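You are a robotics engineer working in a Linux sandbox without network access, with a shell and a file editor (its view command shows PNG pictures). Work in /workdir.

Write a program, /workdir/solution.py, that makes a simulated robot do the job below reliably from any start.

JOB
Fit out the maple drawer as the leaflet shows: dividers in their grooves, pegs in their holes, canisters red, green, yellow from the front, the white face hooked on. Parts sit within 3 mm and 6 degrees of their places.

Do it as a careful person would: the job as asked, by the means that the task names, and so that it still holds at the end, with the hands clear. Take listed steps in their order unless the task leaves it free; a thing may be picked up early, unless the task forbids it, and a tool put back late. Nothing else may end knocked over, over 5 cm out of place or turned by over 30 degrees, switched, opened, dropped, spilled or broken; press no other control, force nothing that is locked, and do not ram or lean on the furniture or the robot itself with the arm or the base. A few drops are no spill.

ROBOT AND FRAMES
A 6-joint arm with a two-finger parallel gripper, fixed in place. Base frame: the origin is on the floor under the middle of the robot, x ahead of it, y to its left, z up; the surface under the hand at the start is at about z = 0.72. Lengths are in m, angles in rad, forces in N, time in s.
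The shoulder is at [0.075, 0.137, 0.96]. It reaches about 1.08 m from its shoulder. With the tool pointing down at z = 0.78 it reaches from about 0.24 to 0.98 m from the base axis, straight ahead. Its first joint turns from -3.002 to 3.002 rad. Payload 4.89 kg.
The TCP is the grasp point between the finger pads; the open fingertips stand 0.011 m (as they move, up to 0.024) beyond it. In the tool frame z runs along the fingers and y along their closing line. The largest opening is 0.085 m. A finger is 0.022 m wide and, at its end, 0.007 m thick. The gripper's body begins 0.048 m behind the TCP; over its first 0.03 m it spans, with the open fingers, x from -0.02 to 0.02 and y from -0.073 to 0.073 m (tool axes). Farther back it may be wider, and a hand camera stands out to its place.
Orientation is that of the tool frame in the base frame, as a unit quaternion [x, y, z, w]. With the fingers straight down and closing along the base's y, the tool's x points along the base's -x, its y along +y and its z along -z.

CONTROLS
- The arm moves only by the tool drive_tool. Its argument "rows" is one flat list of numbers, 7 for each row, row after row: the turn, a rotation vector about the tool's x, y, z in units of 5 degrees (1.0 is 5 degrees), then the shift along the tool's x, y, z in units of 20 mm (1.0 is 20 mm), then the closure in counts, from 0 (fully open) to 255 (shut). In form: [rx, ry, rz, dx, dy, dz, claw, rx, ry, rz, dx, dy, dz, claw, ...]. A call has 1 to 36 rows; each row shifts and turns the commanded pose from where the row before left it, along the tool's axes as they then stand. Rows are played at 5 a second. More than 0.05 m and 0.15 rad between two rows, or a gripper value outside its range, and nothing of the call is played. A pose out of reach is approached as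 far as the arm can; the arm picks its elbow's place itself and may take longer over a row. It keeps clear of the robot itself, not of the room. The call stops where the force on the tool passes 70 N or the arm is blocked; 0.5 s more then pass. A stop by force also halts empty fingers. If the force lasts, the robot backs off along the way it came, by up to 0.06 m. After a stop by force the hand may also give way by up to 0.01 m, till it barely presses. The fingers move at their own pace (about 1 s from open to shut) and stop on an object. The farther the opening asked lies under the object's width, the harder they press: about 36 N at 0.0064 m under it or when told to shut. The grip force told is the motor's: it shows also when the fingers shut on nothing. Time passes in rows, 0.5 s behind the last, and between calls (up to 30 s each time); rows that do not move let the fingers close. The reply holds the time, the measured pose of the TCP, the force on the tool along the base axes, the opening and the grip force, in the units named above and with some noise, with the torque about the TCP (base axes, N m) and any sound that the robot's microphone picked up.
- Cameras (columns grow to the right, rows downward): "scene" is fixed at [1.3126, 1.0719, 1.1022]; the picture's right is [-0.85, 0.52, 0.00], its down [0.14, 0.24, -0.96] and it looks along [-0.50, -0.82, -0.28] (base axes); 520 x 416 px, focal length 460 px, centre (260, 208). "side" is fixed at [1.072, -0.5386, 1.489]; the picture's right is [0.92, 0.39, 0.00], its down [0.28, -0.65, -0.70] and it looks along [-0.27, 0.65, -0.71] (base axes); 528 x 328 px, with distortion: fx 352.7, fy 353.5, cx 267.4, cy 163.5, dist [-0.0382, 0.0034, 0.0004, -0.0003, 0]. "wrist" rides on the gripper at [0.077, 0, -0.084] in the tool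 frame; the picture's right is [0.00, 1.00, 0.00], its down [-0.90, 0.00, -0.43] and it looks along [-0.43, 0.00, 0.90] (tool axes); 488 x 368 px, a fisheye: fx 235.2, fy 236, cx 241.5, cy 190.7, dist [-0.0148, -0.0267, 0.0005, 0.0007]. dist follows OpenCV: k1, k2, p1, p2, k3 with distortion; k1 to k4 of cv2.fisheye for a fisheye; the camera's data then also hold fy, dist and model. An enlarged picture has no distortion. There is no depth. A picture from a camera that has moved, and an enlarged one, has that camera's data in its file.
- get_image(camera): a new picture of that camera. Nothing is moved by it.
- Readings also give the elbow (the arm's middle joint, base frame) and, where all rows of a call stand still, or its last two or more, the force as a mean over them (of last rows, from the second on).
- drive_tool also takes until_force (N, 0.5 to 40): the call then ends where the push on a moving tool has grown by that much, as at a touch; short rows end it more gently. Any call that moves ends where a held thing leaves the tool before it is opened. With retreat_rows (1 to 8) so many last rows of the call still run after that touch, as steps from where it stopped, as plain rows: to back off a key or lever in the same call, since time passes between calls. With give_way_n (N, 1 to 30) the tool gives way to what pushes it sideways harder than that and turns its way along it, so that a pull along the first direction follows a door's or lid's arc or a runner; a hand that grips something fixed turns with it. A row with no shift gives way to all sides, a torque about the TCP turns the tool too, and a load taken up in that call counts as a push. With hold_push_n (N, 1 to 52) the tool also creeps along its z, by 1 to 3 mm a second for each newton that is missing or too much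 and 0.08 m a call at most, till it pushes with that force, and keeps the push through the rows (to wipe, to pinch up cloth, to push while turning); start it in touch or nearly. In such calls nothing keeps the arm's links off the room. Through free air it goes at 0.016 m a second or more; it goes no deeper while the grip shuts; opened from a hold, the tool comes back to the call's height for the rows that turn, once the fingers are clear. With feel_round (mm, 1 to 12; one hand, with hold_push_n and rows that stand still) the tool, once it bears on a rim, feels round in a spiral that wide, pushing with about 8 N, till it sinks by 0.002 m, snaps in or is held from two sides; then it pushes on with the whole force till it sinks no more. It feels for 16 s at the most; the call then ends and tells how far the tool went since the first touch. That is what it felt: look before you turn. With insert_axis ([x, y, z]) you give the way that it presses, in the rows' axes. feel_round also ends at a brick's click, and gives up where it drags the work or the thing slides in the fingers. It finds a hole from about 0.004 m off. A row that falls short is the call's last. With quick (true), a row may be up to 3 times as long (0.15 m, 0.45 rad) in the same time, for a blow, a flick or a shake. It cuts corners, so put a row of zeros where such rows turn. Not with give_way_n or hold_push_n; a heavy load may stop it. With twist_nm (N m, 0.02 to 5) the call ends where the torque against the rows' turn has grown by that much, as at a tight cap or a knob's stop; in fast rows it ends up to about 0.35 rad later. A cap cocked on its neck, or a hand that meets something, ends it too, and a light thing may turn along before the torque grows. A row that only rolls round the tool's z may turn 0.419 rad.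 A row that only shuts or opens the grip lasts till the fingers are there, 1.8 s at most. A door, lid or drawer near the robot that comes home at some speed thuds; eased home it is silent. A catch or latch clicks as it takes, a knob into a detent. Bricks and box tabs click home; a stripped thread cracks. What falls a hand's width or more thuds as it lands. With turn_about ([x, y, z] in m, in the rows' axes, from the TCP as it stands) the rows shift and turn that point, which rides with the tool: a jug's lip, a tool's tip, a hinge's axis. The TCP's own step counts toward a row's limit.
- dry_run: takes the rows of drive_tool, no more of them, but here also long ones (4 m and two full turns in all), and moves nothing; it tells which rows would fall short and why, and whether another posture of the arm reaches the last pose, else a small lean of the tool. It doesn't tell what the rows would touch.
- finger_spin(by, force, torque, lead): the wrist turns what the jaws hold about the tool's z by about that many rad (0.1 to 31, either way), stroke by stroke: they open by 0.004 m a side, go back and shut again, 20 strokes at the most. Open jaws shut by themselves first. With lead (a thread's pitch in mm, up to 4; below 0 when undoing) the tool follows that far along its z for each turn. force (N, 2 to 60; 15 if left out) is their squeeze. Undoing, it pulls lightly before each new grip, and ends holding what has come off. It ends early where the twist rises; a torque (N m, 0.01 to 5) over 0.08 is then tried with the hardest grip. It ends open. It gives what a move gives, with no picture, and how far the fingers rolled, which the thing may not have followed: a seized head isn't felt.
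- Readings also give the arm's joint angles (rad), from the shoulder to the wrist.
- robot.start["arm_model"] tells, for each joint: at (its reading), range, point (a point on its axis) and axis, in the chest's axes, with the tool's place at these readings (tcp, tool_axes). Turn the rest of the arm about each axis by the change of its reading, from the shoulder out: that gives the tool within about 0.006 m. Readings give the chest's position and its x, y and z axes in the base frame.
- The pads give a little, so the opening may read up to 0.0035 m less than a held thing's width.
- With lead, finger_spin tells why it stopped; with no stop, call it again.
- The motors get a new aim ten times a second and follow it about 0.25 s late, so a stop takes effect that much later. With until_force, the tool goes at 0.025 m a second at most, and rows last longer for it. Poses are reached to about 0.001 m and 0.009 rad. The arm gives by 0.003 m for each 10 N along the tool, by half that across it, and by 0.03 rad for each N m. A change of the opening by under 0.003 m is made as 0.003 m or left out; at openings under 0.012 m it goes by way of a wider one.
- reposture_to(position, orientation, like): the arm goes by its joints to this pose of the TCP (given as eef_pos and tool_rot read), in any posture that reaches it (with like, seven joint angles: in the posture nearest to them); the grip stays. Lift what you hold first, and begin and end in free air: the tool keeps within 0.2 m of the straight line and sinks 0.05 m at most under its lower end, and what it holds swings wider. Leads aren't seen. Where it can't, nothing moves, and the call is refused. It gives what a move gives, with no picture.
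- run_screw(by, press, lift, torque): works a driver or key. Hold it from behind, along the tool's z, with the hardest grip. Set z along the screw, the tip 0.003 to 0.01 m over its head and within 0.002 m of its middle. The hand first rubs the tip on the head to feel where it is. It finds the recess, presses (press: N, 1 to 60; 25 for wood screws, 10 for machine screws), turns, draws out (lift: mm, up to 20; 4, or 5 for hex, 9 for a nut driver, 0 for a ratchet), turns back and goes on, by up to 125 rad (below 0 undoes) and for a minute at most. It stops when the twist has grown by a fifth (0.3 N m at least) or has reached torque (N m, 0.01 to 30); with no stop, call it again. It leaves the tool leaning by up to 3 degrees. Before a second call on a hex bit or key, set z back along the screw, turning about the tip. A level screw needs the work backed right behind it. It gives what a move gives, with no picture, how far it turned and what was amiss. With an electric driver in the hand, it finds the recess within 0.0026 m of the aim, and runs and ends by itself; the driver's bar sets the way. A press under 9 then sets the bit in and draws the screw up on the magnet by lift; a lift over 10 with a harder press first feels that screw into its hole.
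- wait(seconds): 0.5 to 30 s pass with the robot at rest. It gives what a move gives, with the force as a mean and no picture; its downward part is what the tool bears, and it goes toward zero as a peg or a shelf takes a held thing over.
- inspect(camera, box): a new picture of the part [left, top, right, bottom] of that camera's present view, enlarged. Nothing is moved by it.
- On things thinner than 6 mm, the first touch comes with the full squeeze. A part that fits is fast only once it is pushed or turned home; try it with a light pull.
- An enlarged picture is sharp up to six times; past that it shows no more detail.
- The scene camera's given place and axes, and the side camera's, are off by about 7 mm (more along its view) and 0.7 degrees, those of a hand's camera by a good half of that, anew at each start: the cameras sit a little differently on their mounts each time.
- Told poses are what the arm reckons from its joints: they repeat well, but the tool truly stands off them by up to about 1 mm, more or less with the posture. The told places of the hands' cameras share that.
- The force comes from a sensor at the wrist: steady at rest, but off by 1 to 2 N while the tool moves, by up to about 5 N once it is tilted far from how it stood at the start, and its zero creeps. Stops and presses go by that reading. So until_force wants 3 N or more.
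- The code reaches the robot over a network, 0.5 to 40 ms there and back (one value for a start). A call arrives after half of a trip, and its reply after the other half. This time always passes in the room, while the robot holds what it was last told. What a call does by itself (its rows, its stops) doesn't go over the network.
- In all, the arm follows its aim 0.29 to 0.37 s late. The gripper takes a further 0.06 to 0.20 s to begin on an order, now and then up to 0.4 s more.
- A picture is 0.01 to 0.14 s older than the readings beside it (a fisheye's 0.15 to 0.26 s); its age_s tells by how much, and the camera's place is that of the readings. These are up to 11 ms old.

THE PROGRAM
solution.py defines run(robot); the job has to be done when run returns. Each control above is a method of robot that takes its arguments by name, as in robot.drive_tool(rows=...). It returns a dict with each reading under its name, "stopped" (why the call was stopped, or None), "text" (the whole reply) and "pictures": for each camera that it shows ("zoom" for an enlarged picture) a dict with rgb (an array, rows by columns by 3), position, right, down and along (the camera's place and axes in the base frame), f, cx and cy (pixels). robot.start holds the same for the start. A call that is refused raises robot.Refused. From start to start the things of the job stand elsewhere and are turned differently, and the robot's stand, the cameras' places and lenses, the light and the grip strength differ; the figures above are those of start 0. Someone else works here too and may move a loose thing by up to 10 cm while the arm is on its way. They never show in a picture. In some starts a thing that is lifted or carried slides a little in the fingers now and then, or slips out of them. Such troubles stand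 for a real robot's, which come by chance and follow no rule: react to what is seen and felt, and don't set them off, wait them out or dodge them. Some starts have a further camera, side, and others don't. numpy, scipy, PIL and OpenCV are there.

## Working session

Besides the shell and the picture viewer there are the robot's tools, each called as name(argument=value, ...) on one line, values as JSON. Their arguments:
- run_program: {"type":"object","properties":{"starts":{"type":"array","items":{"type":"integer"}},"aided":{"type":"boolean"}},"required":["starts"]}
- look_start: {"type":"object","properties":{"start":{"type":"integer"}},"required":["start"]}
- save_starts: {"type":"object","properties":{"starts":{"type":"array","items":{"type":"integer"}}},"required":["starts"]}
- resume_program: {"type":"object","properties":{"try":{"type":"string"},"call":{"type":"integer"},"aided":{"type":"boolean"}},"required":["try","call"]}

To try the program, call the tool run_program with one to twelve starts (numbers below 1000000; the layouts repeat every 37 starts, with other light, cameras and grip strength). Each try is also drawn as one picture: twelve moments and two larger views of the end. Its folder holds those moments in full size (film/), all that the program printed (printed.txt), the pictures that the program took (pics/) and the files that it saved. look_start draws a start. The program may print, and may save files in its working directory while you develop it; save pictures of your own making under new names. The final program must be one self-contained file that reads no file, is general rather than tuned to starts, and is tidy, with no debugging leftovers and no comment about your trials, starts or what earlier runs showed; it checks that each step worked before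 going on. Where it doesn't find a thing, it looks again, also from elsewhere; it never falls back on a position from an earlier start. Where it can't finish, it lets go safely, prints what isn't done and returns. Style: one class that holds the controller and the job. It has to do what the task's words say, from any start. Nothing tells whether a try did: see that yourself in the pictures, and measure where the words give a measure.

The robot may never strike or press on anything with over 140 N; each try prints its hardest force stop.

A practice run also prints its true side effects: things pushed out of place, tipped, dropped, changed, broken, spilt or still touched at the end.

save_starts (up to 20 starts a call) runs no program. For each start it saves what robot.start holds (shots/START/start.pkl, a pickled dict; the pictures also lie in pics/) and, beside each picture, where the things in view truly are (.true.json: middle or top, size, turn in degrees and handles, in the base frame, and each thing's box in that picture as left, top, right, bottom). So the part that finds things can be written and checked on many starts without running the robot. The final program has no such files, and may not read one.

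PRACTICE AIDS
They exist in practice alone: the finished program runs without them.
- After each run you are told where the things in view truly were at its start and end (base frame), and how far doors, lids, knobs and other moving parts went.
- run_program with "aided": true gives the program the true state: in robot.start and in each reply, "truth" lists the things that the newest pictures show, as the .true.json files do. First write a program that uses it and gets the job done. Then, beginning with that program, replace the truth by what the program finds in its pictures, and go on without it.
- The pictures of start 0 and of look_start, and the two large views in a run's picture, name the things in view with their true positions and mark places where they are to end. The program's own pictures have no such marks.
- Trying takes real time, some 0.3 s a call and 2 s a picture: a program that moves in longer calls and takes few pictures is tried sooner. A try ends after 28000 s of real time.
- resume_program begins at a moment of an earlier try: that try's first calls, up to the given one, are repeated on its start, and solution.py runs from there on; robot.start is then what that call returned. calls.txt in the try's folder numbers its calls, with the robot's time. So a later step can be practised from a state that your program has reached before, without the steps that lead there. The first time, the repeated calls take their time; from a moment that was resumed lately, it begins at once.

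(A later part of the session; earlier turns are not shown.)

```bash
cd /workdir && sed -n 1,420p src/b_class.py
```

```text
class DrawerFitter:
    """The robot's controller and the job."""

    LEAFLET_BOXES = ((((-2, -210, 0), (3, 210, 303)), frame(94, 0, 0, pitch=-30.4)),
                     (((-96, -170, 0), (60, 170, 4)), frame()),
                     (((-96, -115, 0), (-20, 115, 170)), frame()))
    DRAWER_BOXES = (((-112, -162, 0), (-100, 162, RIM)), ((100, -162, 0), (112, 162, RIM)),
                    ((-112, -162, 0), (112, -150, RIM)), ((-112, 150, 0), (112, 162, RIM)),
                    ((-100, -150, 0), (100, 42, FLOOR)), ((-100, 42, 0), (100, 150, BOARD)))
    HOLDER_BOXES = {"divider": (((-52, -96, 0), (52, 96, 6)), ((-52, -96, 0), (-39, 96, 20)), ((39, -96, 0), (52, 96, 20))),
                    "peg": (((-40, -78, 0), (40, 78, 16)),),
                    "face": (((-120, -30, -6), (120, 36, 20)),)}
    TABLE_BOX = ((-2000, -2000, -100), (2000, 2000, 0))

    def __init__(self, robot):
        self.robot = robot
        start = robot.start
        self.read(start)
        self.claw = 0.0
        chest = rigid(1000 * np.array(start["chest position"]), np.array(start["chest axes"]).T)
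        arm = start["arm_model"]
        self.base = carried(chest, 1000 * np.array(arm["point"][0]))
        self.fisheye = start["pictures"]["wrist"]
        tool = rigid(self.tool[:3, 3], chest[:3, :3] @ np.array(arm["tool_axes"]).T)
        self.mount = inv(tool) @ self.camera_pose(self.fisheye)
        self.aim, self.readings = tool, 1
        self.lens, self.clarity = np.eye(4), 0.58
        self.drawer = self.leaflet = self.leaflet_home = None
        self.drawer_model, self.leaflet_model = drawer_shape(), leaflet_shape()
        self.holders = {}
        self.held = self.grasp = self.rest = None
        self.skews, self.ground = [], []
        self.random, self.setbacks = np.random.default_rng(0), 0
        self.list_parts()

    def list_parts(self):
        """The parts in the leaflet's order.

        A part's place is its pose in the drawer, its slot the one in its holder,
        and its ledge one in which it can stand on the drawer's rim. Its twins are
        the turns that leave it the same, and its trail the poses it was last known in.
        """
        def part(name, kind, model, size, place, slot=None, ledge=None):
            body = ((-size[0] / 2, -size[1] / 2, 0), (size[0] / 2, size[1] / 2, size[2]))
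            twins = [frame(yaw=yaw) for yaw in range(0, 360, {"peg": 30, "face": 360}.get(kind, 180))]
            if not len(model.telltales):
                twins += [twin @ frame(z=size[2], roll=180) for twin in twins]
            return SimpleNamespace(name=name, kind=kind, model=model, size=size, body=body, twins=twins, place=place,
                                   slot=slot, ledge=ledge, lift=20 if kind == "canister" else 35,
                                   pose=None, trail=[], done=False)

        def divider(name, model, place, slot):
            length = np.ptp(model.cloud[:, 0])
            ledge = frame(0, -156, RIM) if length > 200 else frame(-106, -85, RIM, 90)
            return part(name, "divider", model, (length, 8, 45), place, frame(0, 80 - 40 * slot, 6), ledge)

        notched = divider_shape(207, [(x, 45) for x in SHORT_GROOVES])
        plain, short, peg = divider_shape(207, []), divider_shape(122, [(0, 0)]), peg_shape()
        self.dividers = [
            divider("long notched divider", notched, frame(0, LONG_GROOVES[0], FLOOR), 1),
            divider("first plain divider", plain, frame(0, LONG_GROOVES[1], FLOOR), 0),
            divider("second plain divider", plain, frame(0, LONG_GROOVES[2], FLOOR), 2),
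            divider("back short divider", short, frame(SHORT_GROOVES[0], -92.45, FLOOR, 90), 3),
            divider("front short divider", short, frame(SHORT_GROOVES[1], -92.45, FLOOR, 90), 4)]
        slots = [frame(x, y, 5.2) for x, y in product((-24, 24), (55, 0, -55))]
        self.pegs = [part(f"peg {number}", "peg", peg, (16, 16, 66), frame(x, y, BOARD - 11), slot)
                     for number, ((x, y), slot) in enumerate(zip(HOLES[::-1], slots), 1)]
        self.canisters = [part(f"{colour} canister", "canister", canister_shape(colour), (64, 52, 68),
                               frame(x, sum(LONG_GROOVES[1:]) / 2, FLOOR))
                          for colour, x in CANISTER_PLACES.items()]
        self.face = part("white face", "face", face_shape(), (340, 18, 90), frame(121.3, 0, 2.5, -90),
                         ledge=frame(34, 0, RIM, -90))
        self.parts = self.dividers + self.pegs + self.canisters + [self.face]

    # ---------------------------------------------------------------- moving

    def read(self, reply):
        self.tool = rigid(1000 * np.array(reply["eef_pos"]), Rotation.from_quat(reply["tool_rot"]).as_matrix())
        self.force = np.array(reply.get("mean force", reply["contact_force"]))
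        self.torque = np.array(reply["torque"])
        self.opening = 1000 * reply["gripper_width"]
        self.stopped = reply["stopped"]

    def play(self, rows, **options):
        """Plays rows. Tells whether they ran to their end, and raises if the held thing is gone."""
        for first in range(0, len(rows), 36):
            flat = [float(value) for row in rows[first:first + 36] for value in row]
            try:
                self.read(self.robot.drive_tool(rows=flat, **options))
            except self.robot.Refused as refusal:
                self.stopped = f"refused: {refusal}"
            if self.stopped:
                self.aim, self.readings = self.tool, 0
            if self.held and ("left the tool" in (self.stopped or "") or self.opening < 4):
                part = self.held
                part.trail.append(self.pose_of(part))
                self.held = part.pose = None
                raise RuntimeError(f"the {part.name} slipped out of the fingers")
            if self.stopped:
                return False
        return True

    def drive(self, poses, pace=42.0, still=0, **options):
        """Moves through the poses in straight lines, by at most pace mm a row."""
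        rows = []
        for pose in poses:
            distance, angle = apart(self.aim, pose)
            for step in between(self.aim, pose, max(1, int(np.ceil(max(distance / pace, angle / 7.5))))):
                change, self.aim = inv(self.aim) @ step, step
                turn = Rotation.from_matrix(change[:3, :3]).as_rotvec(degrees=True)
                rows.append([*turn / 5, *change[:3, 3] / 20, self.claw])
        return self.play(rows + [[0] * 6 + [self.claw]] * still, **options)

    def glide(self, poses, pace=42.0):
        """Moves to a pose in free air, where the readings tell what pose the arm is aiming at."""
        if not self.drive(poses, pace, still=2):
            raise RuntimeError(f"the arm was stopped on its way ({self.stopped})")
        distance, angle = apart(self.aim, self.tool)
        self.readings = 1 if distance > 2 or angle > 1 else min(self.readings + 1, 5)
        self.aim = between(self.aim, self.tool, self.readings)[0]

    def press(self, force, rows, **options):
        """Pushes along the fingers with that force."""
        finished = self.drive([], still=rows, hold_push_n=force, **options)
        if finished:
            self.aim = self.aim @ frame(z=(inv(self.aim) @ self.tool)[2, 3] + 0.45 * force)
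        return finished

    def aim_fingers(self, opening):
        self.claw = float(np.clip((85.3 - opening) / 0.335, 0, 255))

    def set_fingers(self, opening):
        self.aim_fingers(opening)
        self.play([[0] * 6 + [self.claw]])

    def things(self, but=None):
        """What is known to stand on the table besides the leaflet, as (box, pose)."""
        return self.loose_things(but) + self.fixtures()

    def loose_things(self, but):
        return [(part.body, part.pose) for part in self.parts
                if part.pose is not None and part is not self.held and part is not but]

    def fixtures(self):
        found = [(box, pose) for kind, pose in self.holders.items() for box in self.HOLDER_BOXES[kind]]
        return found + [(box, self.drawer) for box in self.DRAWER_BOXES if self.drawer is not None]

    def obstacles(self, but=None):
        return self.things(but) + self.leaflet_obstacles() + [(self.TABLE_BOX, frame(z=TABLE))]

    def leaflet_obstacles(self):
        if self.leaflet is None:
            return []
        return [(box, self.leaflet @ pose) for box, pose in self.LEAFLET_BOXES]

    def load(self):
        return moved_beads(inv(self.grasp), box_beads(self.held.body))

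    def hand(self):
        """The hand and what it holds, as spheres in the tool frame."""
        if self.held:
            return np.r_[hand_beads(self.opening + 4), self.load()]
        return np.r_[hand_beads(85.3 - 0.335 * self.claw), hand_beads(self.opening)]

    def room(self, tool, hand, obstacles):
        """How much room the hand and the arm have at a pose, in mm; far below zero out of reach."""
        arm = arm_beads(self.base, tool)
        if arm is None:
            return -1000.0
        low = arm[arm[:, 2] - arm[:, 3] < TABLE + 140] + (0, 0, 0, 12)
        return min(gap(arm, self.leaflet_obstacles()) - 8, gap(np.r_[moved_beads(tool, hand), low], obstacles))

    def bearing(self, pose):
        return float(np.degrees(np.arctan2(*(pose[:3, 3] - self.base)[1::-1])))

    def drawn_in(self, pose, distance):
        """The pose, moved toward the robot."""
        inward = self.base[:2] - pose[:2, 3]
        return shifted(pose, *distance * inward / np.linalg.norm(inward))

    def within_reach(self, pose):
        """The pose, drawn toward the robot as far as the arm needs it."""
        for distance in range(0, 400, 10):
            arm = arm_beads(self.base, self.drawn_in(pose, distance))
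            if arm is not None and gap(arm, self.leaflet_obstacles()) > 25:
                return self.drawn_in(pose, distance)
        return pose

    def clear_check(self, start, goal):
        """A test of whether poses lead on from each other with room to spare, or as much as start and goal have.

        With sag, there must also be room for the held thing to sink that far in the fingers.
        """
        hand, obstacles, load = self.hand(), self.obstacles(), self.held and self.load()
        needed = max(min(11.0, self.room(start, hand, obstacles), self.room(goal, hand, obstacles)) - 1, -5.0)

        def is_clear(poses, sag=0):
            for one, other in zip(poses, poses[1:]):
                distance, angle = apart(one, other)
                for step in [one] + between(one, other, int(max(distance / 12, angle / 4)) + 1):
                    under_way = sag and min(np.hypot(*(step - end)[:2, 3]) for end in (start, goal)) > 15
                    if under_way and gap(moved_beads(shifted(step, z=-sag), load), obstacles) < 0:
                        return False
                    if self.room(step, hand, obstacles) < needed:
                        return False
            return True

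        return is_clear

    def route(self, start, goal):
        """Poses that lead from start to goal, clear of everything; None if none are found."""
        def raised(pose, height):
            return self.within_reach(shifted(pose, z=max(height - pose[2, 3], 0)))

        def options():
            yield [goal]
            lowest = min(start[2, 3], goal[2, 3])
            for height in lowest + np.array([25, 45, 65, 90, 115, 145, 190, 280]):
                first, last = raised(start, height), raised(goal, height)
                yield from ([first, goal], [last, goal], [first, last, goal])

        if arm_beads(self.base, goal) is None:
            return None
        is_clear, sags = self.clear_check(start, goal), [0]
        if self.held:
            sags.insert(0, 22 + 2.2 * abs(self.grasp[0, 3]) * (self.held.kind == "divider"))
        path = next((poses for sag in sags for poses in options() if is_clear([start] + poses, sag)), None)
        return path or self.detour(start, goal, is_clear)

    def detour(self, start, goal, is_clear):
        """A way round that is found by growing paths from both ends, in steps drawn at random."""
        trees, random = ([[start]], [[goal]]), self.random
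        for count in range(700):
            grown, other = trees[count % 2], trees[1 - count % 2]
            path = grown[int(len(grown) * np.sqrt(random.random()))]
            via = shifted(path[-1], *random.normal((0, 0, 0.8), 0.6) * random.uniform(10, 70))
            upright = frame(*via[:3, 3], yaw=self.bearing(via) + random.uniform(-110, 110)) @ DOWN
            via = between(via, upright, random.integers(1, 7))[0] @ frame(yaw=random.normal(0, 15))
            if via[2, 3] > TABLE + 520 or not is_clear([via, path[-1]]):
                continue
            grown.append(path + [via])
            nearest = min(other, key=lambda poses: np.dot(apart(poses[-1], via), (1, 3)))
            if is_clear([via, nearest[-1]]):
                poses = (grown[-1] + nearest[::-1])[::1 - 2 * (count % 2)]
                return self.shortened(poses, is_clear)[1:]
        return None

    def shortened(self, poses, is_clear):
        """The path without the poses that it doesn't need."""
        if len(poses) < 3:
            return poses
        onward = next((k for k in range(len(poses) - 1, 1, -1) if is_clear([poses[0], poses[k]])), 1)
        return poses[:1] + self.shortened(poses[onward:], is_clear)

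    def rise(self, height, pace=42.0):
        """Goes up by that much where there is room, drawing in a little if the arm needs it."""
        is_clear = self.clear_check(self.aim, self.aim)
        poses = (self.drawn_in(shifted(self.aim, z=height * share), height * share * inward)
                 for share in (1, 0.5) for inward in (0, 0.25, 0.5, 1))
        self.glide([next((pose for pose in poses if is_clear([self.aim, pose])), self.aim)], pace)

    def travel(self, goal, by_way_of=()):
        stops = [self.aim, *by_way_of, goal]
        legs = [self.route(one, other) for one, other in zip(stops, stops[1:])]
        path = sum(legs, []) if all(legs) else self.route(self.aim, goal)
        if path is None:
            raise RuntimeError("there is no clear way for the arm")
        self.glide(path)

    # --------------------------------------------------------------- looking

    @staticmethod
    def camera_pose(picture):
        axes = np.column_stack([picture["right"], picture["down"], picture["along"]])
        return rigid(1000 * np.array(picture["position"]), axes)

    def look(self, points):
        """An enlarged picture from the wrist that takes in these points."""
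        eye = self.fisheye
        centre, size = np.array([eye["cx"], eye["cy"]]), np.array(eye["rgb"].shape[1::-1])
        angles = np.linspace(1e-6, 1.4, 300)
        radii = eye["f"] * angles * (1 + eye["dist"][0] * angles ** 2 + eye["dist"][1] * angles ** 4)

        def bent(flat, source, target):
            length = np.linalg.norm(flat, axis=1, keepdims=True) + 1e-9
            return flat / length * np.interp(length, source, target)

        seen = carried(inv(self.tool @ self.mount @ self.lens), points)
        flat = np.clip(seen[:, :2] / np.maximum(seen[:, 2:], 10), -1.5, 1.5)
        low, high = flat.min(0), flat.max(0)
        wanted = bent(np.array(corners((low, high))), np.tan(angles), radii) + centre
        first, last = np.sort(wanted, 0)[1:3]
        for margin in range(0, 200, 3):
            box = np.array([np.clip(first - margin, 0, size - 24), np.clip(last + margin, 24, size)]).round()
            shown = bent(np.array(corners(box)) - centre, radii, np.tan(angles))
            middle, half = (shown.min(0) + shown.max(0)) / 2, np.ptp(shown, axis=0).max() / 2
            if (box[1] - box[0] >= 24).all() and (middle - half <= low).all() and (middle + half >= high).all():
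                break
        picture = self.robot.inspect(camera="wrist", box=[int(side) for side in box.ravel()])["pictures"]["zoom"]
        told = self.camera_pose(picture)
        self.tool = told @ inv(self.mount)
        return SimpleNamespace(
            image=cv2.GaussianBlur(picture["rgb"].astype(np.float32), (0, 0), 0.6), focal=picture["f"],
            centre=np.array([picture["cx"], picture["cy"]]) - 0.5, told=told, camera=told @ self.lens,
            tool=self.tool, opening=self.opening + (5 if self.held and self.held.kind != "peg" else 0))

    def look_round(self, pose, x, y, z):
        """A picture of a box that stands on this pose."""
        return self.look(carried(pose, corners(((-x, -y, 0), (x, y, z)))))

    def look_at(self, part, pose, margin):
        return self.look(carried(pose, corners(np.add(part.body, [[-margin], [margin]]))))

    def viewpoint(self, target, distance, yaw, tilt):
        """The tool's pose that has the camera at that distance from a point, and the fingers out of the way."""
        eye = self.mount[:3, 3] + distance * np.array([-np.sin(0.22), 0, np.cos(0.22)])
        turned = frame(yaw=yaw, pitch=-tilt) @ DOWN
        return shifted(turned, *(np.asarray(target) - carried(turned, eye)))

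    def view_from(self, target, distance, yaw=0.0, tilt=0.0):
        if not self.held:
            self.aim_fingers(85)
        self.travel(self.within_reach(self.viewpoint(target, distance, yaw, tilt)))

    def views_round(self, target, distance, look):
        """The pictures that look takes from the left of a point, from above it, from before it and from its right."""
        self.aim_fingers(85)
        hand, obstacles = self.hand(), self.obstacles()
        pivot, views = frame(*target, yaw=self.bearing(frame(*target))), []
        for yaw, tilt in ((65, 14), (-10, -16), (-10, 14), (-85, 14)):
            poses = (pivot @ frame(pitch=-lean) @ self.viewpoint((0, 0, 0), distance + back, yaw, tilt)
                     for back in (0, 50, 120) for lean in (0, -6, 6, -12, 12, -18, 18, 24, 30))
            paths = (self.route(self.aim, pose) for pose in poses if self.room(pose, hand, obstacles) > 25)
            path = next(filter(None, islice(paths, 4)), None)
            if path:
                self.glide(path)
                views.append(look())
        if len(views) < 2:
            raise RuntimeError("the camera can't be brought there")
        return views

    def blockers(self, seen):
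        """What may hide parts of the thing that is looked at."""
        found = []
        for part in self.parts:
            if part is not seen and (part.done or part is self.held):
                boxes = [part.body, *part.model.boxes]
                found.append((np.array(boxes) + [[-1.5], [1.5]], self.pose_of(part)))
        return found if seen is None else found + [(self.drawer_model.boxes, self.drawer)]

    def pose_of(self, part):
        return self.tool @ inv(self.grasp) if part is self.held else part.pose

    # ------------------------------------------------------------- the survey

    def survey(self):
        """Finds the drawer and the leaflet, and with the drawer, how the camera sits on the wrist."""
        self.drive([shifted(self.aim, z=max(0, TABLE + 460 - self.aim[2, 3]))])
        for x, y in ((640, 150), (640, -150), (560, 400), (480, 100)):
            self.travel(frame(x, y, TABLE + 540, pitch=12) @ DOWN)
            below = frame(x + 110, y, TABLE)
            view = self.look_round(below, 300, 330, 0)
            score, pose = scan(view, self.drawer_model, below, 240, 180)[0]
            found = fit([view], self.drawer_model, pose, (10, 10, 10, 0.5, 0.5, 2), reaches=(6, 4, 2, 1))
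            if found.quality > 0.65:
                break
        else:
            raise RuntimeError("the drawer was not found")
        self.drawer = frame(*pose[:2, 3], TABLE, heading(found.pose))
        views = [self.look_round(self.drawer, 130, 180, RIM)]
        self.leaflet = self.drawer @ frame(-330, -10)
        overview = self.look_at_leaflet()
        self.find_leaflet(overview)
        middle, ahead = carried(self.drawer, (0, 0, RIM)), heading(self.drawer)
        for distance, yaw, tilt in ((250, 80, -6), (230, 0, -14), (250, -80, -6)):
            self.view_from(middle, distance, ahead + yaw, tilt)
            views.append(self.look_round(self.drawer, 116, 166, RIM))
        self.calibrate(views)
        overview.camera = overview.told @ self.lens
        if not self.find_leaflet(overview):
            self.search_leaflet()
        self.leaflet_home = self.leaflet
        self.ground += [carried(self.leaflet, (-60, 0, 0)), *carried(self.drawer, corners(self.DRAWER_BOXES[1]))]
        for part in (self.face, self.pegs[0], self.dividers[0]):
            self.locate(part)

    def calibrate(self, views):
        marks, seen = np.array(corners(((-100, -150, BOARD), (100, 150, RIM)))), []
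        for view in views:
            pose = scan(view, self.drawer_model, self.drawer, 25, 3, count=1)[0][1]
            found = fit([view], self.drawer_model, pose, (8, 8, 8, 1, 1, 1), reaches=(8, 5, 3, 1.5, 0.7))
            if found.quality > 0.6:
                seen.append((view, carried(inv(view.camera) @ found.pose, marks)))
        if len(seen) < 3:
            raise RuntimeError("the drawer was not seen clearly")

        def misses(values):
            drawer = carried(self.drawer @ frame(*values[:2], yaw=values[2]), marks)
            errors = [carried(view.told @ twist(values[3:]), points) - drawer for view, points in seen]
            return np.r_[np.ravel(errors), values[3:] / np.repeat([4, 0.007], 3)]

        values = least_squares(misses, np.zeros(9), x_scale=[1] * 6 + [0.002] * 3).x
        for view in views:
            view.camera = view.told @ twist(values[3:])
        found = fit([view for view, _ in seen], self.drawer_model, self.drawer @ frame(*values[:2], yaw=values[2]),
                    (3, 3, 0.3, 0.03, 0.03, 0.5), reaches=(2, 1, 0.5, 0.5), lens_spread=(2, 2, 2, 0.2, 0.2, 0.2))
        if found.quality < 0.6:
            raise RuntimeError("the views of the drawer don't agree")
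        self.drawer, self.lens = found.pose, twist(values[3:]) @ found.lens

    def track_drawer(self):
        """Notes where the drawer shows from here: it is loose, and gives way to a push."""
        view = self.look(carried(self.tool, corners(((0, -115, 60), (150, 115, 60)))))
        found = fit([view], self.drawer_model, self.drawer, (2, 2, 0, 0, 0, 0.4), reaches=(3, 1.5, 0.7, 0.5),
                    blockers=self.blockers(None))
        if found.quality < self.clarity:
            before = self.drawer
            self.search_drawer()
```

```bash
cd /workdir && sed -n 420,840p src/b_class.py
```

```text
            self.search_drawer()
            if apart(before, self.drawer)[0] < 2:
                self.clarity = found.quality - 0.08
            raise RuntimeError("the drawer had to be looked for again")
        self.note_drawer(found.pose)

    def search_drawer(self):
        def judge(view, found):
            fits = [fit([view], self.drawer_model, pose, (5, 5, 0, 0, 0, 2), reaches=(4, 2, 1, 0.5),
                        blockers=self.blockers(None)) for _, pose in found]
            best = max(fits, key=lambda item: item.quality)
            return best.pose if best.quality > 0.55 else None

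        self.rise(60)
        pose = self.search(self.drawer_model, self.drawer, 130, 45, judge)
        if pose is None:
            raise RuntimeError("the drawer was not found")
        self.note_drawer(pose)

    def note_drawer(self, pose):
        for part in self.parts:
            if part.done:
                part.pose = pose @ inv(self.drawer) @ part.pose
        self.drawer = pose

    def look_at_leaflet(self):
        outline = corners(((-150, -320, 0), (130, 320, 0))) + corners(((-110, -320, 265), (0, 320, 265)))
        return self.look(carried(self.leaflet, outline))

    def find_leaflet(self, view):
        """Tells whether the leaflet shows clearly in this picture, and notes its likeliest pose."""
        options, spread = [], (10, 10, 0.3, 0.05, 0.05, 3)
        for _, pose in scan(view, self.leaflet_model, self.leaflet, 150, 25):
            pose = fit([view], self.leaflet_model, pose, spread, reaches=(8, 4)).pose
            pose = slide([view], self.leaflet_model, pose, 1, 90)
            options.append(fit([view], self.leaflet_model, pose, spread, reaches=(8, 4, 2)))
        best = max(options, key=lambda found: found.quality)
        if best.quality > 0.25:
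            self.leaflet = levelled(best.pose)
        return best.quality > 0.5

    def search_leaflet(self):
        self.aim_fingers(85)
        for x, y in ((220, 0), (270, 70), (240, -70)):
            self.travel(self.within_reach(self.leaflet @ frame(x, y, 520, pitch=20) @ DOWN))
            if self.find_leaflet(self.look_at_leaflet()):
                return
        raise RuntimeError("the leaflet was not found")

    # ------------------------------------------------------ finding the parts

    def search(self, model, around, reach, turns, judge):
        """Looks for a thing near a pose, from one place after another, till judge accepts a find."""
        for distance, yaw, x, y in ((330, 0, 0, 0), (280, 50, 30, 60), (280, -50, -30, -60), (420, 0, -80, 0)):
            self.view_from(carried(around, (x, y, 60)), distance, self.bearing(around) + yaw)
            view = self.look_round(around, reach + 60, reach + 60, 0)
            found = judge(view, scan(view, model, around, reach, turns))
            if found is not None:
                return found
        return None

    def find_in_holder(self, part):
        """Finds the rack or the block by the parts that still stand in it."""
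        parts = [other for other in self.parts if other.kind == part.kind and other.slot is not None]
        box = (x0, y0, _), (x1, y1, top) = self.HOLDER_BOXES[part.kind][0]
        edges = rectangle(x0, x1, y0, y1, top) if part.kind == "peg" else []
        model = joined([(other.model, other.slot) for other in parts], *edges)
        around = self.holders.get(part.kind, self.drawer @ frame(40 if part.kind == "divider" else -150, -350))
        pose = self.search(model, around, 130, 90, lambda _, found: found[0][1] if found[0][0] > 0.25 else None)
        if pose is None:
            raise RuntimeError(f"the {part.name} was not found")
        self.holders[part.kind] = pose
        self.ground += list(carried(pose, corners(box)))
        for other in parts:
            other.pose = pose @ other.slot

    def measure(self, view, part, pose):
        """Fits a part that stands or lies about at that pose."""
        blockers, pivot = self.blockers(part), frame(*carried(pose, middle_of(part.model)))
        spread = (5, 5, 0.2, 0.05, 0.05, 0 if part.kind == "peg" and abs(pose[2, 2]) > 0.99 else 4)
        if part.kind in ("divider", "face"):
            pose = fit([view], part.model, pose, spread, (3, 1.5), blockers, pivot).pose
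            pose = slide([view], part.model, pose, 0, 20, blockers)
        return fit([view], part.model, pose, spread, (3, 2, 1, 0.5), blockers, pivot)

    def find_loose(self, part):
        """Finds a canister or the face, and notes where the others of them stand."""
        def best_in(view, thing, found):
            if found[0][0] < 0.2:
                return None
            fits = [(score, self.measure(view, thing, pose)) for score, pose in found]
            score, best = max(fits, key=lambda item: item[0] * item[1].quality)
            return best.pose if best.quality > 0.45 else None

        def stand(thing):
            return shifted(around, z=6 if thing is self.face else 0)

        def judge(view, found):
            for other in self.canisters + [self.face]:
                if other is not part and not other.done:
                    pose = best_in(view, other, scan(view, other.model, stand(other), 230, 90))
                    if pose is not None:
                        self.note(other, pose)
            if found[0][0] < 0.2:
                return None
            near = self.look_round(found[0][1], part.size[0] / 2 + 25, part.size[1] / 2 + 35, part.size[2])
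            return best_in(near, part, scan(near, part.model, found[0][1], 25, 180 if part is self.face else 90))

        around = self.drawer @ frame(-40, 330)
        pose = self.search(part.model, stand(part), 230, 90, judge)
        if pose is None:
            raise RuntimeError(f"the {part.name} was not found")
        self.note(part, pose)

    def note(self, part, pose):
        part.pose = levelled(pose)
        self.ground.append(pose[:3, 3])
        if part is self.face:
            self.holders["face"] = part.pose

    def surroundings(self, part, wide=False):
        """What lies round a part that has strayed: plain surfaces, and things that may have its colour."""
        low, high = self.known_table()
        table = self.TABLE_BOX if wide else ((*low, -100), (*high, 0))
        return self.fixtures() + [(table, frame(z=TABLE))], self.loose_things(part) + self.leaflet_obstacles()

    def find_strayed(self, part):
        """Finds a part that fell, moved or didn't go in, however it lies."""
        self.rise(max(TABLE + 170 - self.aim[2, 3], 0))
        last, before = part.trail[-1][:2, 3], part.trail[-2:][0][:2, 3]
        back = (before - last) * min(1, 60 / (np.linalg.norm(before - last) + 1))
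        seen = []
        for wide, middle in product((False, True), (last + back, before, self.drawer[:2, 3], part.trail[0][:2, 3])):
            if all(wide != other or np.linalg.norm(middle - place) > 90 for other, place in seen):
                seen.append((wide, middle))
                reach, around = 240 if wide else 170, frame(*middle, TABLE)
                views = self.views_round((*middle, TABLE + 30), reach + 130, lambda: self.look_round(around, reach, reach, 70))
                guesses = part.trail[-2:] + [self.drawer @ part.place]
                found = hunt(views, part.model, middle, reach + 30, *self.surroundings(part, wide), guesses)
                if found[0][0] > 0.02 and self.study(part, found[0][1]):
                    return
        raise RuntimeError(f"the {part.name} was not found")

    def study(self, part, pose):
        """Looks from close by at what may be a part. Tells whether it is, and notes how it lies."""
        middle, (plain, others) = carried(pose, middle_of(part.model)), self.surroundings(part, wide=True)
        part.pose = pose
        try:
            views = self.views_round(middle, 170 + 0.4 * max(part.size), lambda: self.look_at(part, pose, 35))
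        finally:
            part.pose = None
        score, pose = hunt(views, part.model, middle, 30, plain, others, [pose])[0]
        found = right_way_up(views, part.model, pose, as_blockers(plain + others))
        if score < 0.03 or found.quality < 0.4:
            return False
        part.pose, part.slot = found.pose, None
        if part.kind == "peg":
            part.pose = part.pose @ frame(yaw=np.degrees(np.arctan2(part.pose[2, 1], part.pose[2, 0])))
        part.done = self.is_in_place(part)
        return True

    def is_in_place(self, part):
        offsets = [inv(self.drawer @ part.place) @ part.pose @ twin for twin in part.twins]
        return any(np.linalg.norm(offset[:3, 3]) < 2 and offset[2, 2] > 0.998
                   and (part.kind == "peg" or abs(heading(offset)) < 4) for offset in offsets)

    def lose(self, part):
        """Forgets where a part is, keeping that as a clue."""
        part.trail.append(part.pose)
        part.pose = None

    def locate(self, part):
        if not self.has_strayed(part):
            try:
                return self.find_loose(part) if part.slot is None else self.find_in_holder(part)
            except RuntimeError:
                if not part.trail:
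                    raise
        return self.find_strayed(part)

    # ------------------------------------------------------- taking them up

    @staticmethod
    def has_strayed(part):
        return len(part.trail) > 1

    def grips(self, part, pose):
        """Ways to hold a part for putting it in."""
        def tilted(x, z, tilt):
            return grip_at(x - 12 * np.sin(np.radians(tilt)), z, tilt)

        length, width, top = part.size
        if part.kind == "peg":
            return [hold(2 * rise, grip_at(0, top - 3 + rise), opening) for rise in (0, 7, 13) for opening in (32, 24)]
        if part.kind == "canister":
            return [hold(abs(tilt), tilted(0, top + 0.5 + abs(tilt) / 5, tilt), 72)
                    for tilt in (0, 10, -10, 20, -20, 30, -30)]
        if part is self.face:
            offsets, found = (0,), [hold(tilt, tilted(0, top + tilt / 5, tilt), 40) for tilt in (0, 5, 10)]
        else:
            offsets = (-22,) if length < 200 else (0, -14) if len(part.model.telltales) else (0, -15, -30)
            found = [hold(tilt + (2 * rise - x) / 8, tilted(x, top - 4 + rise + tilt / 4, tilt), 20)
                     for x, tilt, rise in product(offsets, (0, 5, 10, 15), (0, 5, 10, 14, 17))]
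        if self.has_strayed(part):
            # A board that lies or leans is taken askew by its top edge, and turns into line as the fingers shut.
            for x, tilt, lean, below in product(offsets, (0, 10), (10, 20, 28, 35), (8, 18, 28.5, 37, 45)):
                found += [hold(30 + (lean / 13) ** 2 - x / 8 + abs(below - 28.5) / 4 + tilt,
                               tilted(x, top + 7.5, tilt), width + 8 + 2 * below * np.sin(np.radians(lean)),
                               frame(z=top - below, roll=roll) @ frame(z=below - top)) for roll in (lean, -lean)]
        return found

    def pinches(self, part, pose):
        """Ways to get hold of a canister that stands too far off to be gripped for putting it in."""
        away = self.bearing(pose) - heading(pose)
        return [hold(abs(askew) + inset + turn / 9 + 2 * rise,
                     grip_at(-inset, part.size[2] - 9 + rise, tilt, side) @ frame(yaw=turn), 85, frame(yaw=askew))
                for side, askew in product((0, 90), range(-24, 25, 6))
                if np.cos(np.radians(side + askew - away)) > 0.5
                for tilt, inset, turn, rise in product((15, 25, 35, 39, 43, 47, 51, 56), (0, 8, 15), (0, 180), (0, 6))]

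    def holds(self, part, pose, rest):
        """Any ways to get hold of a part, however it lies, in which it can be left at rest."""
        middle, half = middle_of(part.model), np.ptp(part.model.cloud, axis=0) / 2
        core, least = half - (1 if part.ledge is not None else 5), 20 if part.kind == "peg" else 32
        around = [(box, inv(pose) @ where) for box, where in self.obstacles(but=part)
                  if clearances(carried(pose, [middle]), [(box, where)])[0] < 130 + half.max()]
        around.append((self.TABLE_BOX, inv(rest)))
        own = [(box, frame()) for box in (part.body, *part.model.boxes)]
        yaws = (0, 10, 20) if part.kind == "peg" else (0, 90, 180, 270)
        sides = [frame(*middle, yaw=yaw) for yaw in yaws] + [frame(*middle, roll=roll) for roll in (90, -90)]
        pitches = [frame(pitch=pitch) for pitch in range(0, 360, 15)]
        for side in sides:
            width = 16 if part.kind == "peg" and side[2, 2] > 0.5 else 2 * half @ abs(side[:3, 1])
            turns = [turn for turn in side @ pitches if max(slant(pose @ turn), slant(rest @ turn)) < 68]
            if width > 70 or not turns:
                continue
            tip = fingertip(width)
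            pads = np.array(lattice((-10, 10, 21), (0, 0, 1), (tip - 36, tip, 37)))
            deepest = [turn @ frame(share * across, 0, min(deep + 4, 20) - tip)
                       for turn in turns for across, _, deep in [half @ abs(turn[:3, :3])]
                       for share in (0, 0.2, -0.2, 0.45, -0.45, 0.7, -0.7)]
            for spare in (14, 7):
                wide = hand_beads(width + spare)
                for grasp in backed_off(deepest, [(np.r_[wide, hand_beads(width)], around), (wide, own)]):
                    touch = carried(grasp, pads) - middle
                    touch = touch[(abs(touch) <= core).all(1)]
                    if len(touch) >= least:
                        steep = max(slant(pose @ grasp), slant(rest @ grasp))
                        cost = steep / 4 + 1200 / len(touch) + np.linalg.norm(touch.mean(0)) / 4 - spare / 2
                        yield hold(cost, grasp, width + spare)

    def choose(self, part, grips, rest=None):
        """The cheapest of the grips that leaves room where the part is taken, and at its place or at a rest."""
        options, obstacles, body, best = [], self.obstacles(but=part), box_beads(part.body), None
        for pose in (part.pose @ twin for twin in part.twins):
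            for option in grips(part, pose):
                tool = pose @ option.grip
                roll = abs((heading(tool @ DOWN) - self.bearing(tool) + 190) % 360 - 180)
                whim = 6 * self.random.random() * max(self.setbacks - 1, 0)
                option.cost += slant(tool) / 3 + (roll / 55) ** 3 + whim
                option.pose, option.rest = pose, rest
                options += [option] * (slant(tool) < 72)
        sunk, refusals = min(gap(moved_beads(part.pose, body), obstacles), 0) - 2, []
        for option in sorted(options, key=lambda option: option.cost):
            if best and option.cost > best.cost:
                break
            hand, tool = hand_beads(option.opening), option.pose @ option.grip
            poses = [tool, shifted(tool, z=16), *between(tool, hover_over(tool), 3)]
            if (any(self.room(pose, hand, obstacles) < 2 for pose in poses)
                    or gap(moved_beads(shifted(tool, z=part.lift) @ inv(option.grasp), body), obstacles) < sunk):
                continue
            option.cost += max(0, 35 - gap(arm_beads(self.base, tool), self.leaflet_obstacles())) / 2
            if best and option.cost >= best.cost or sum(apart(option.grasp, one)[1] < 5 for one in refusals) > 1:
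                continue
            if rest is None:
                best = option if self.placing(part, option.grasp) else best
            elif next(self.spots(part, option.pose, option.grasp, rest), None) is None:
                refusals.append(option.grasp)
            else:
                best = option
        return best

    def way_to_take(self, part):
        """A grip by which a part can be put in, or else left where it is handier; None if there is none."""
        ways, standing = [(self.grips, None)], part.kind == "canister" and part.pose[2, 2] > 0.99
        if standing:
            ways.append((self.pinches, frame()))
        if self.has_strayed(part) or not standing:
            ways += [(partial(self.holds, rest=rest), rest) for rest in self.rests(part)]
        return next(filter(None, (self.choose(part, *way) for way in ways)), None)

    def check_place(self, part):
        """Looks at a part from close by. Tells how far off it was thought to be, or None if it isn't there."""
        before, upright = part.pose, part.pose[2, 2] > 0.99
        if upright:
            view = self.look_round(before, part.size[0] / 2 + 14, part.size[1] / 2 + 14, part.size[2])
            guesses = [scan(view, part.model, before, 12, 0 if part.kind == "peg" else 6, count=1)[0][1], before]
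        else:
            view, guesses = self.look_at(part, before, 14), [before]
        found = max((self.measure(view, part, pose) for pose in guesses), key=lambda item: item.quality)
        if found.quality < (0.3 if self.has_strayed(part) else 0.5):
            self.lose(part)
            return None
        part.pose = found.pose
        distance, angle = apart(before, part.pose)
        return max(distance, 1.5 * angle)

    def take(self, part, choice):
        """Looks at a part from just above it and takes it, if it is where it was thought to be."""
        part.pose = choice.pose
        self.aim_fingers(choice.opening)
        self.travel(hover_over(part.pose @ choice.grip))
        offset = self.check_place(part)
        if offset is None or offset > 6:
            return
        skew = frame(y=-np.median(self.skews or [0]))
        tool = part.pose @ choice.grip @ skew
        above = hover_over(tool)
        self.drive([above] + between(above, tool, 3)[:1])
        reached = self.drive([tool], pace=5, until_force=5)
        if not reached and apart(self.tool, tool)[0] < 3:
            reached = self.drive([self.aim @ frame(z=-1.5)], still=2)
        x, _, z = (inv(tool) @ self.tool)[:3, 3]
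        width, widest = (self.width_of(part, grip) for grip in (choice.grasp, choice.grip))
        if reached:
            self.set_fingers(0)
        if not reached or not width - 3.5 < self.opening < widest + 1.5:
            self.set_fingers(choice.opening)
            self.drive([above])
            self.lose(part)
            raise RuntimeError(f"the fingers did not shut on the {part.name}")
        self.held, self.grasp, self.rest = part, choice.grasp @ skew @ frame(x, 0, z), choice.rest
        part.trail.append(part.pose)
        part.slot = None
        reachable = arm_beads(self.base, shifted(self.aim, z=part.lift)) is not None
        self.glide([shifted(self.aim, z=part.lift if reachable else 16)], pace=22)
        if self.opening > width + 3:
            self.grasp = choice.grip @ inv(choice.grasp) @ self.grasp

    @staticmethod
    def width_of(part, grasp):
        """How wide a part is between the fingers."""
        across = abs(grasp[:3, 1])
        return 16.0 if part.kind == "peg" and across[2] < 0.5 else float(across @ part.size)

    def release_width(self, part, grasp):
        return min(self.width_of(part, grasp) + (33 if part.kind == "canister" else 16), 85)

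    # ------------------------------------- what lies badly or is out of reach

    def rests(self, part):
        """Poses over the table that bring a part nearer to standing upright, the best first."""
        def lying(**turn):
            pose = frame(**turn) @ frame(z=-part.size[2] / 2)
            solid = [point for box in (part.body, *part.model.boxes) for point in corners(box)]
            return shifted(pose, z=-carried(pose, solid)[:, 2].min())

        if part.pose[2, 2] > 0.95:
            return [frame()]
        if part is self.face:
            return [frame(), lying(roll=130)]
        if part.kind == "divider":
            # One that lies flat can be taken by its top edge only where that juts out, as on the drawer's rim.
            return [frame(), shifted(lying(roll=90), z=RIM), lying(roll=90), lying(roll=130)]
        return [frame(), lying(pitch=90), lying(roll=90)]

    def known_table(self):
        """Two corners of the table top as far as things have been seen to stand on it."""
        return np.min(self.ground, 0)[:2] - 30, np.max(self.ground, 0)[:2] + 30

    def table_spots(self, part, here, grasp, rest):
        """Poses on the bare table. Those that are near, take little turning and have room round them come first."""
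        low, high = self.known_table()
        cells = np.stack(np.meshgrid(*map(np.arange, low, high - (50, 0), (5, 5)), [TABLE + 3], indexing="ij"), -1)
        waiting = [(np.add(other.body, [[-45], [45]]), other.pose) for other in self.parts
                   if other is not part and not other.done and other.pose is not None and self.has_strayed(other)]
        space = clearances(cells.reshape(-1, 3), self.things(but=part) + self.leaflet_obstacles() + waiting)
        space, centres = np.pad(space.reshape(cells.shape[:2]), 1), cells[::4, ::4].reshape(-1, 3)[:, :2]
        radii = np.hypot(*(centres - self.base[:2]).T)
        centres = centres[(radii > 430) & (radii < 885)]
        swings = np.degrees(np.arctan2(*(centres - self.base[:2]).T[::-1])) - self.bearing(here)
        outline = lattice(*((low, high, int((high - low) / 25) + 2) for low, high in zip(*part.body)))
        options, unturned = [], heading(here @ grasp) - heading(rest @ grasp)
        for turn in range(-180, 180, 20):
            points = centres[:, None] + carried(frame(yaw=unturned + turn) @ rest, outline)[:, :2]
            rows, columns = np.clip(((points - low) / 5).round().astype(int) + 1, 0, np.subtract(space.shape, 1)).T
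            room = space[rows, columns].min(0)
            costs = np.hypot(*(centres - here[:2, 3]).T) + 1.5 * abs(turn - swings / 2) + 4 * np.maximum(60 - room, 0)
            options += [(cost, *centre, unturned + turn) for cost, centre in zip(costs[room > 22], centres[room > 22])]
        options.sort()
        for index in np.unique((np.linspace(0, 1, 200, endpoint=False) ** 3 * len(options)).astype(int))[:len(options)]:
            _, x, y, yaw = options[index]
            yield frame(x, y, TABLE, yaw) @ rest

    def spots(self, part, here, grasp, rest):
        """Poses in which a part that is held so can be left at rest and taken again, the best first."""
        if rest[2, 3] > RIM and part.kind == "divider":
            found = [self.drawer @ frame(yaw=yaw) @ frame(x, -156) @ rest for yaw in (0, 180) for x in (0, -30, 30)]
        else:
            found = self.table_spots(part, here, grasp, rest)
        obstacles, hand = self.obstacles(but=part), hand_beads(self.release_width(part, grasp))
        lean = twist(np.r_[0, 0, part.size[2], 0.6 * np.cross((0, 0, 1), rest[2, :3])])
        for spot in found:
            again = [shifted(spot @ lean @ grip_at(0, 0, yaw=yaw), z=15) for yaw in (0, 180)]
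            tools = spot @ grasp, hover_over(spot @ grasp), shifted(spot @ grasp, z=70)
            if (all(self.room(tool, hand, obstacles) > 1 for tool in tools)
                    and (rest[2, 2] < -0.5 or any(self.room(tool, hand_beads(85), obstacles) > 4 for tool in again))):
                yield spot

    def set_down(self, part, rest):
        """Leaves the held part at rest, or else back where it was taken."""
        for spot in [*islice(self.spots(part, self.pose_of(part), self.grasp, rest), 12), part.pose]:
            path = self.route(self.aim, shifted(spot @ self.grasp, z=20))
            if path:
                self.glide(path)
                self.drive([shifted(spot @ self.grasp, z=-3)], pace=3, until_force=4)
                self.let_go(part, spot, hover_over(self.aim), self.release_width(part, self.grasp))
                if abs(spot[2, :3]).max() < 0.99:
                    self.lose(part)
                return
        raise RuntimeError(f"there is no place to leave the {part.name}")
```

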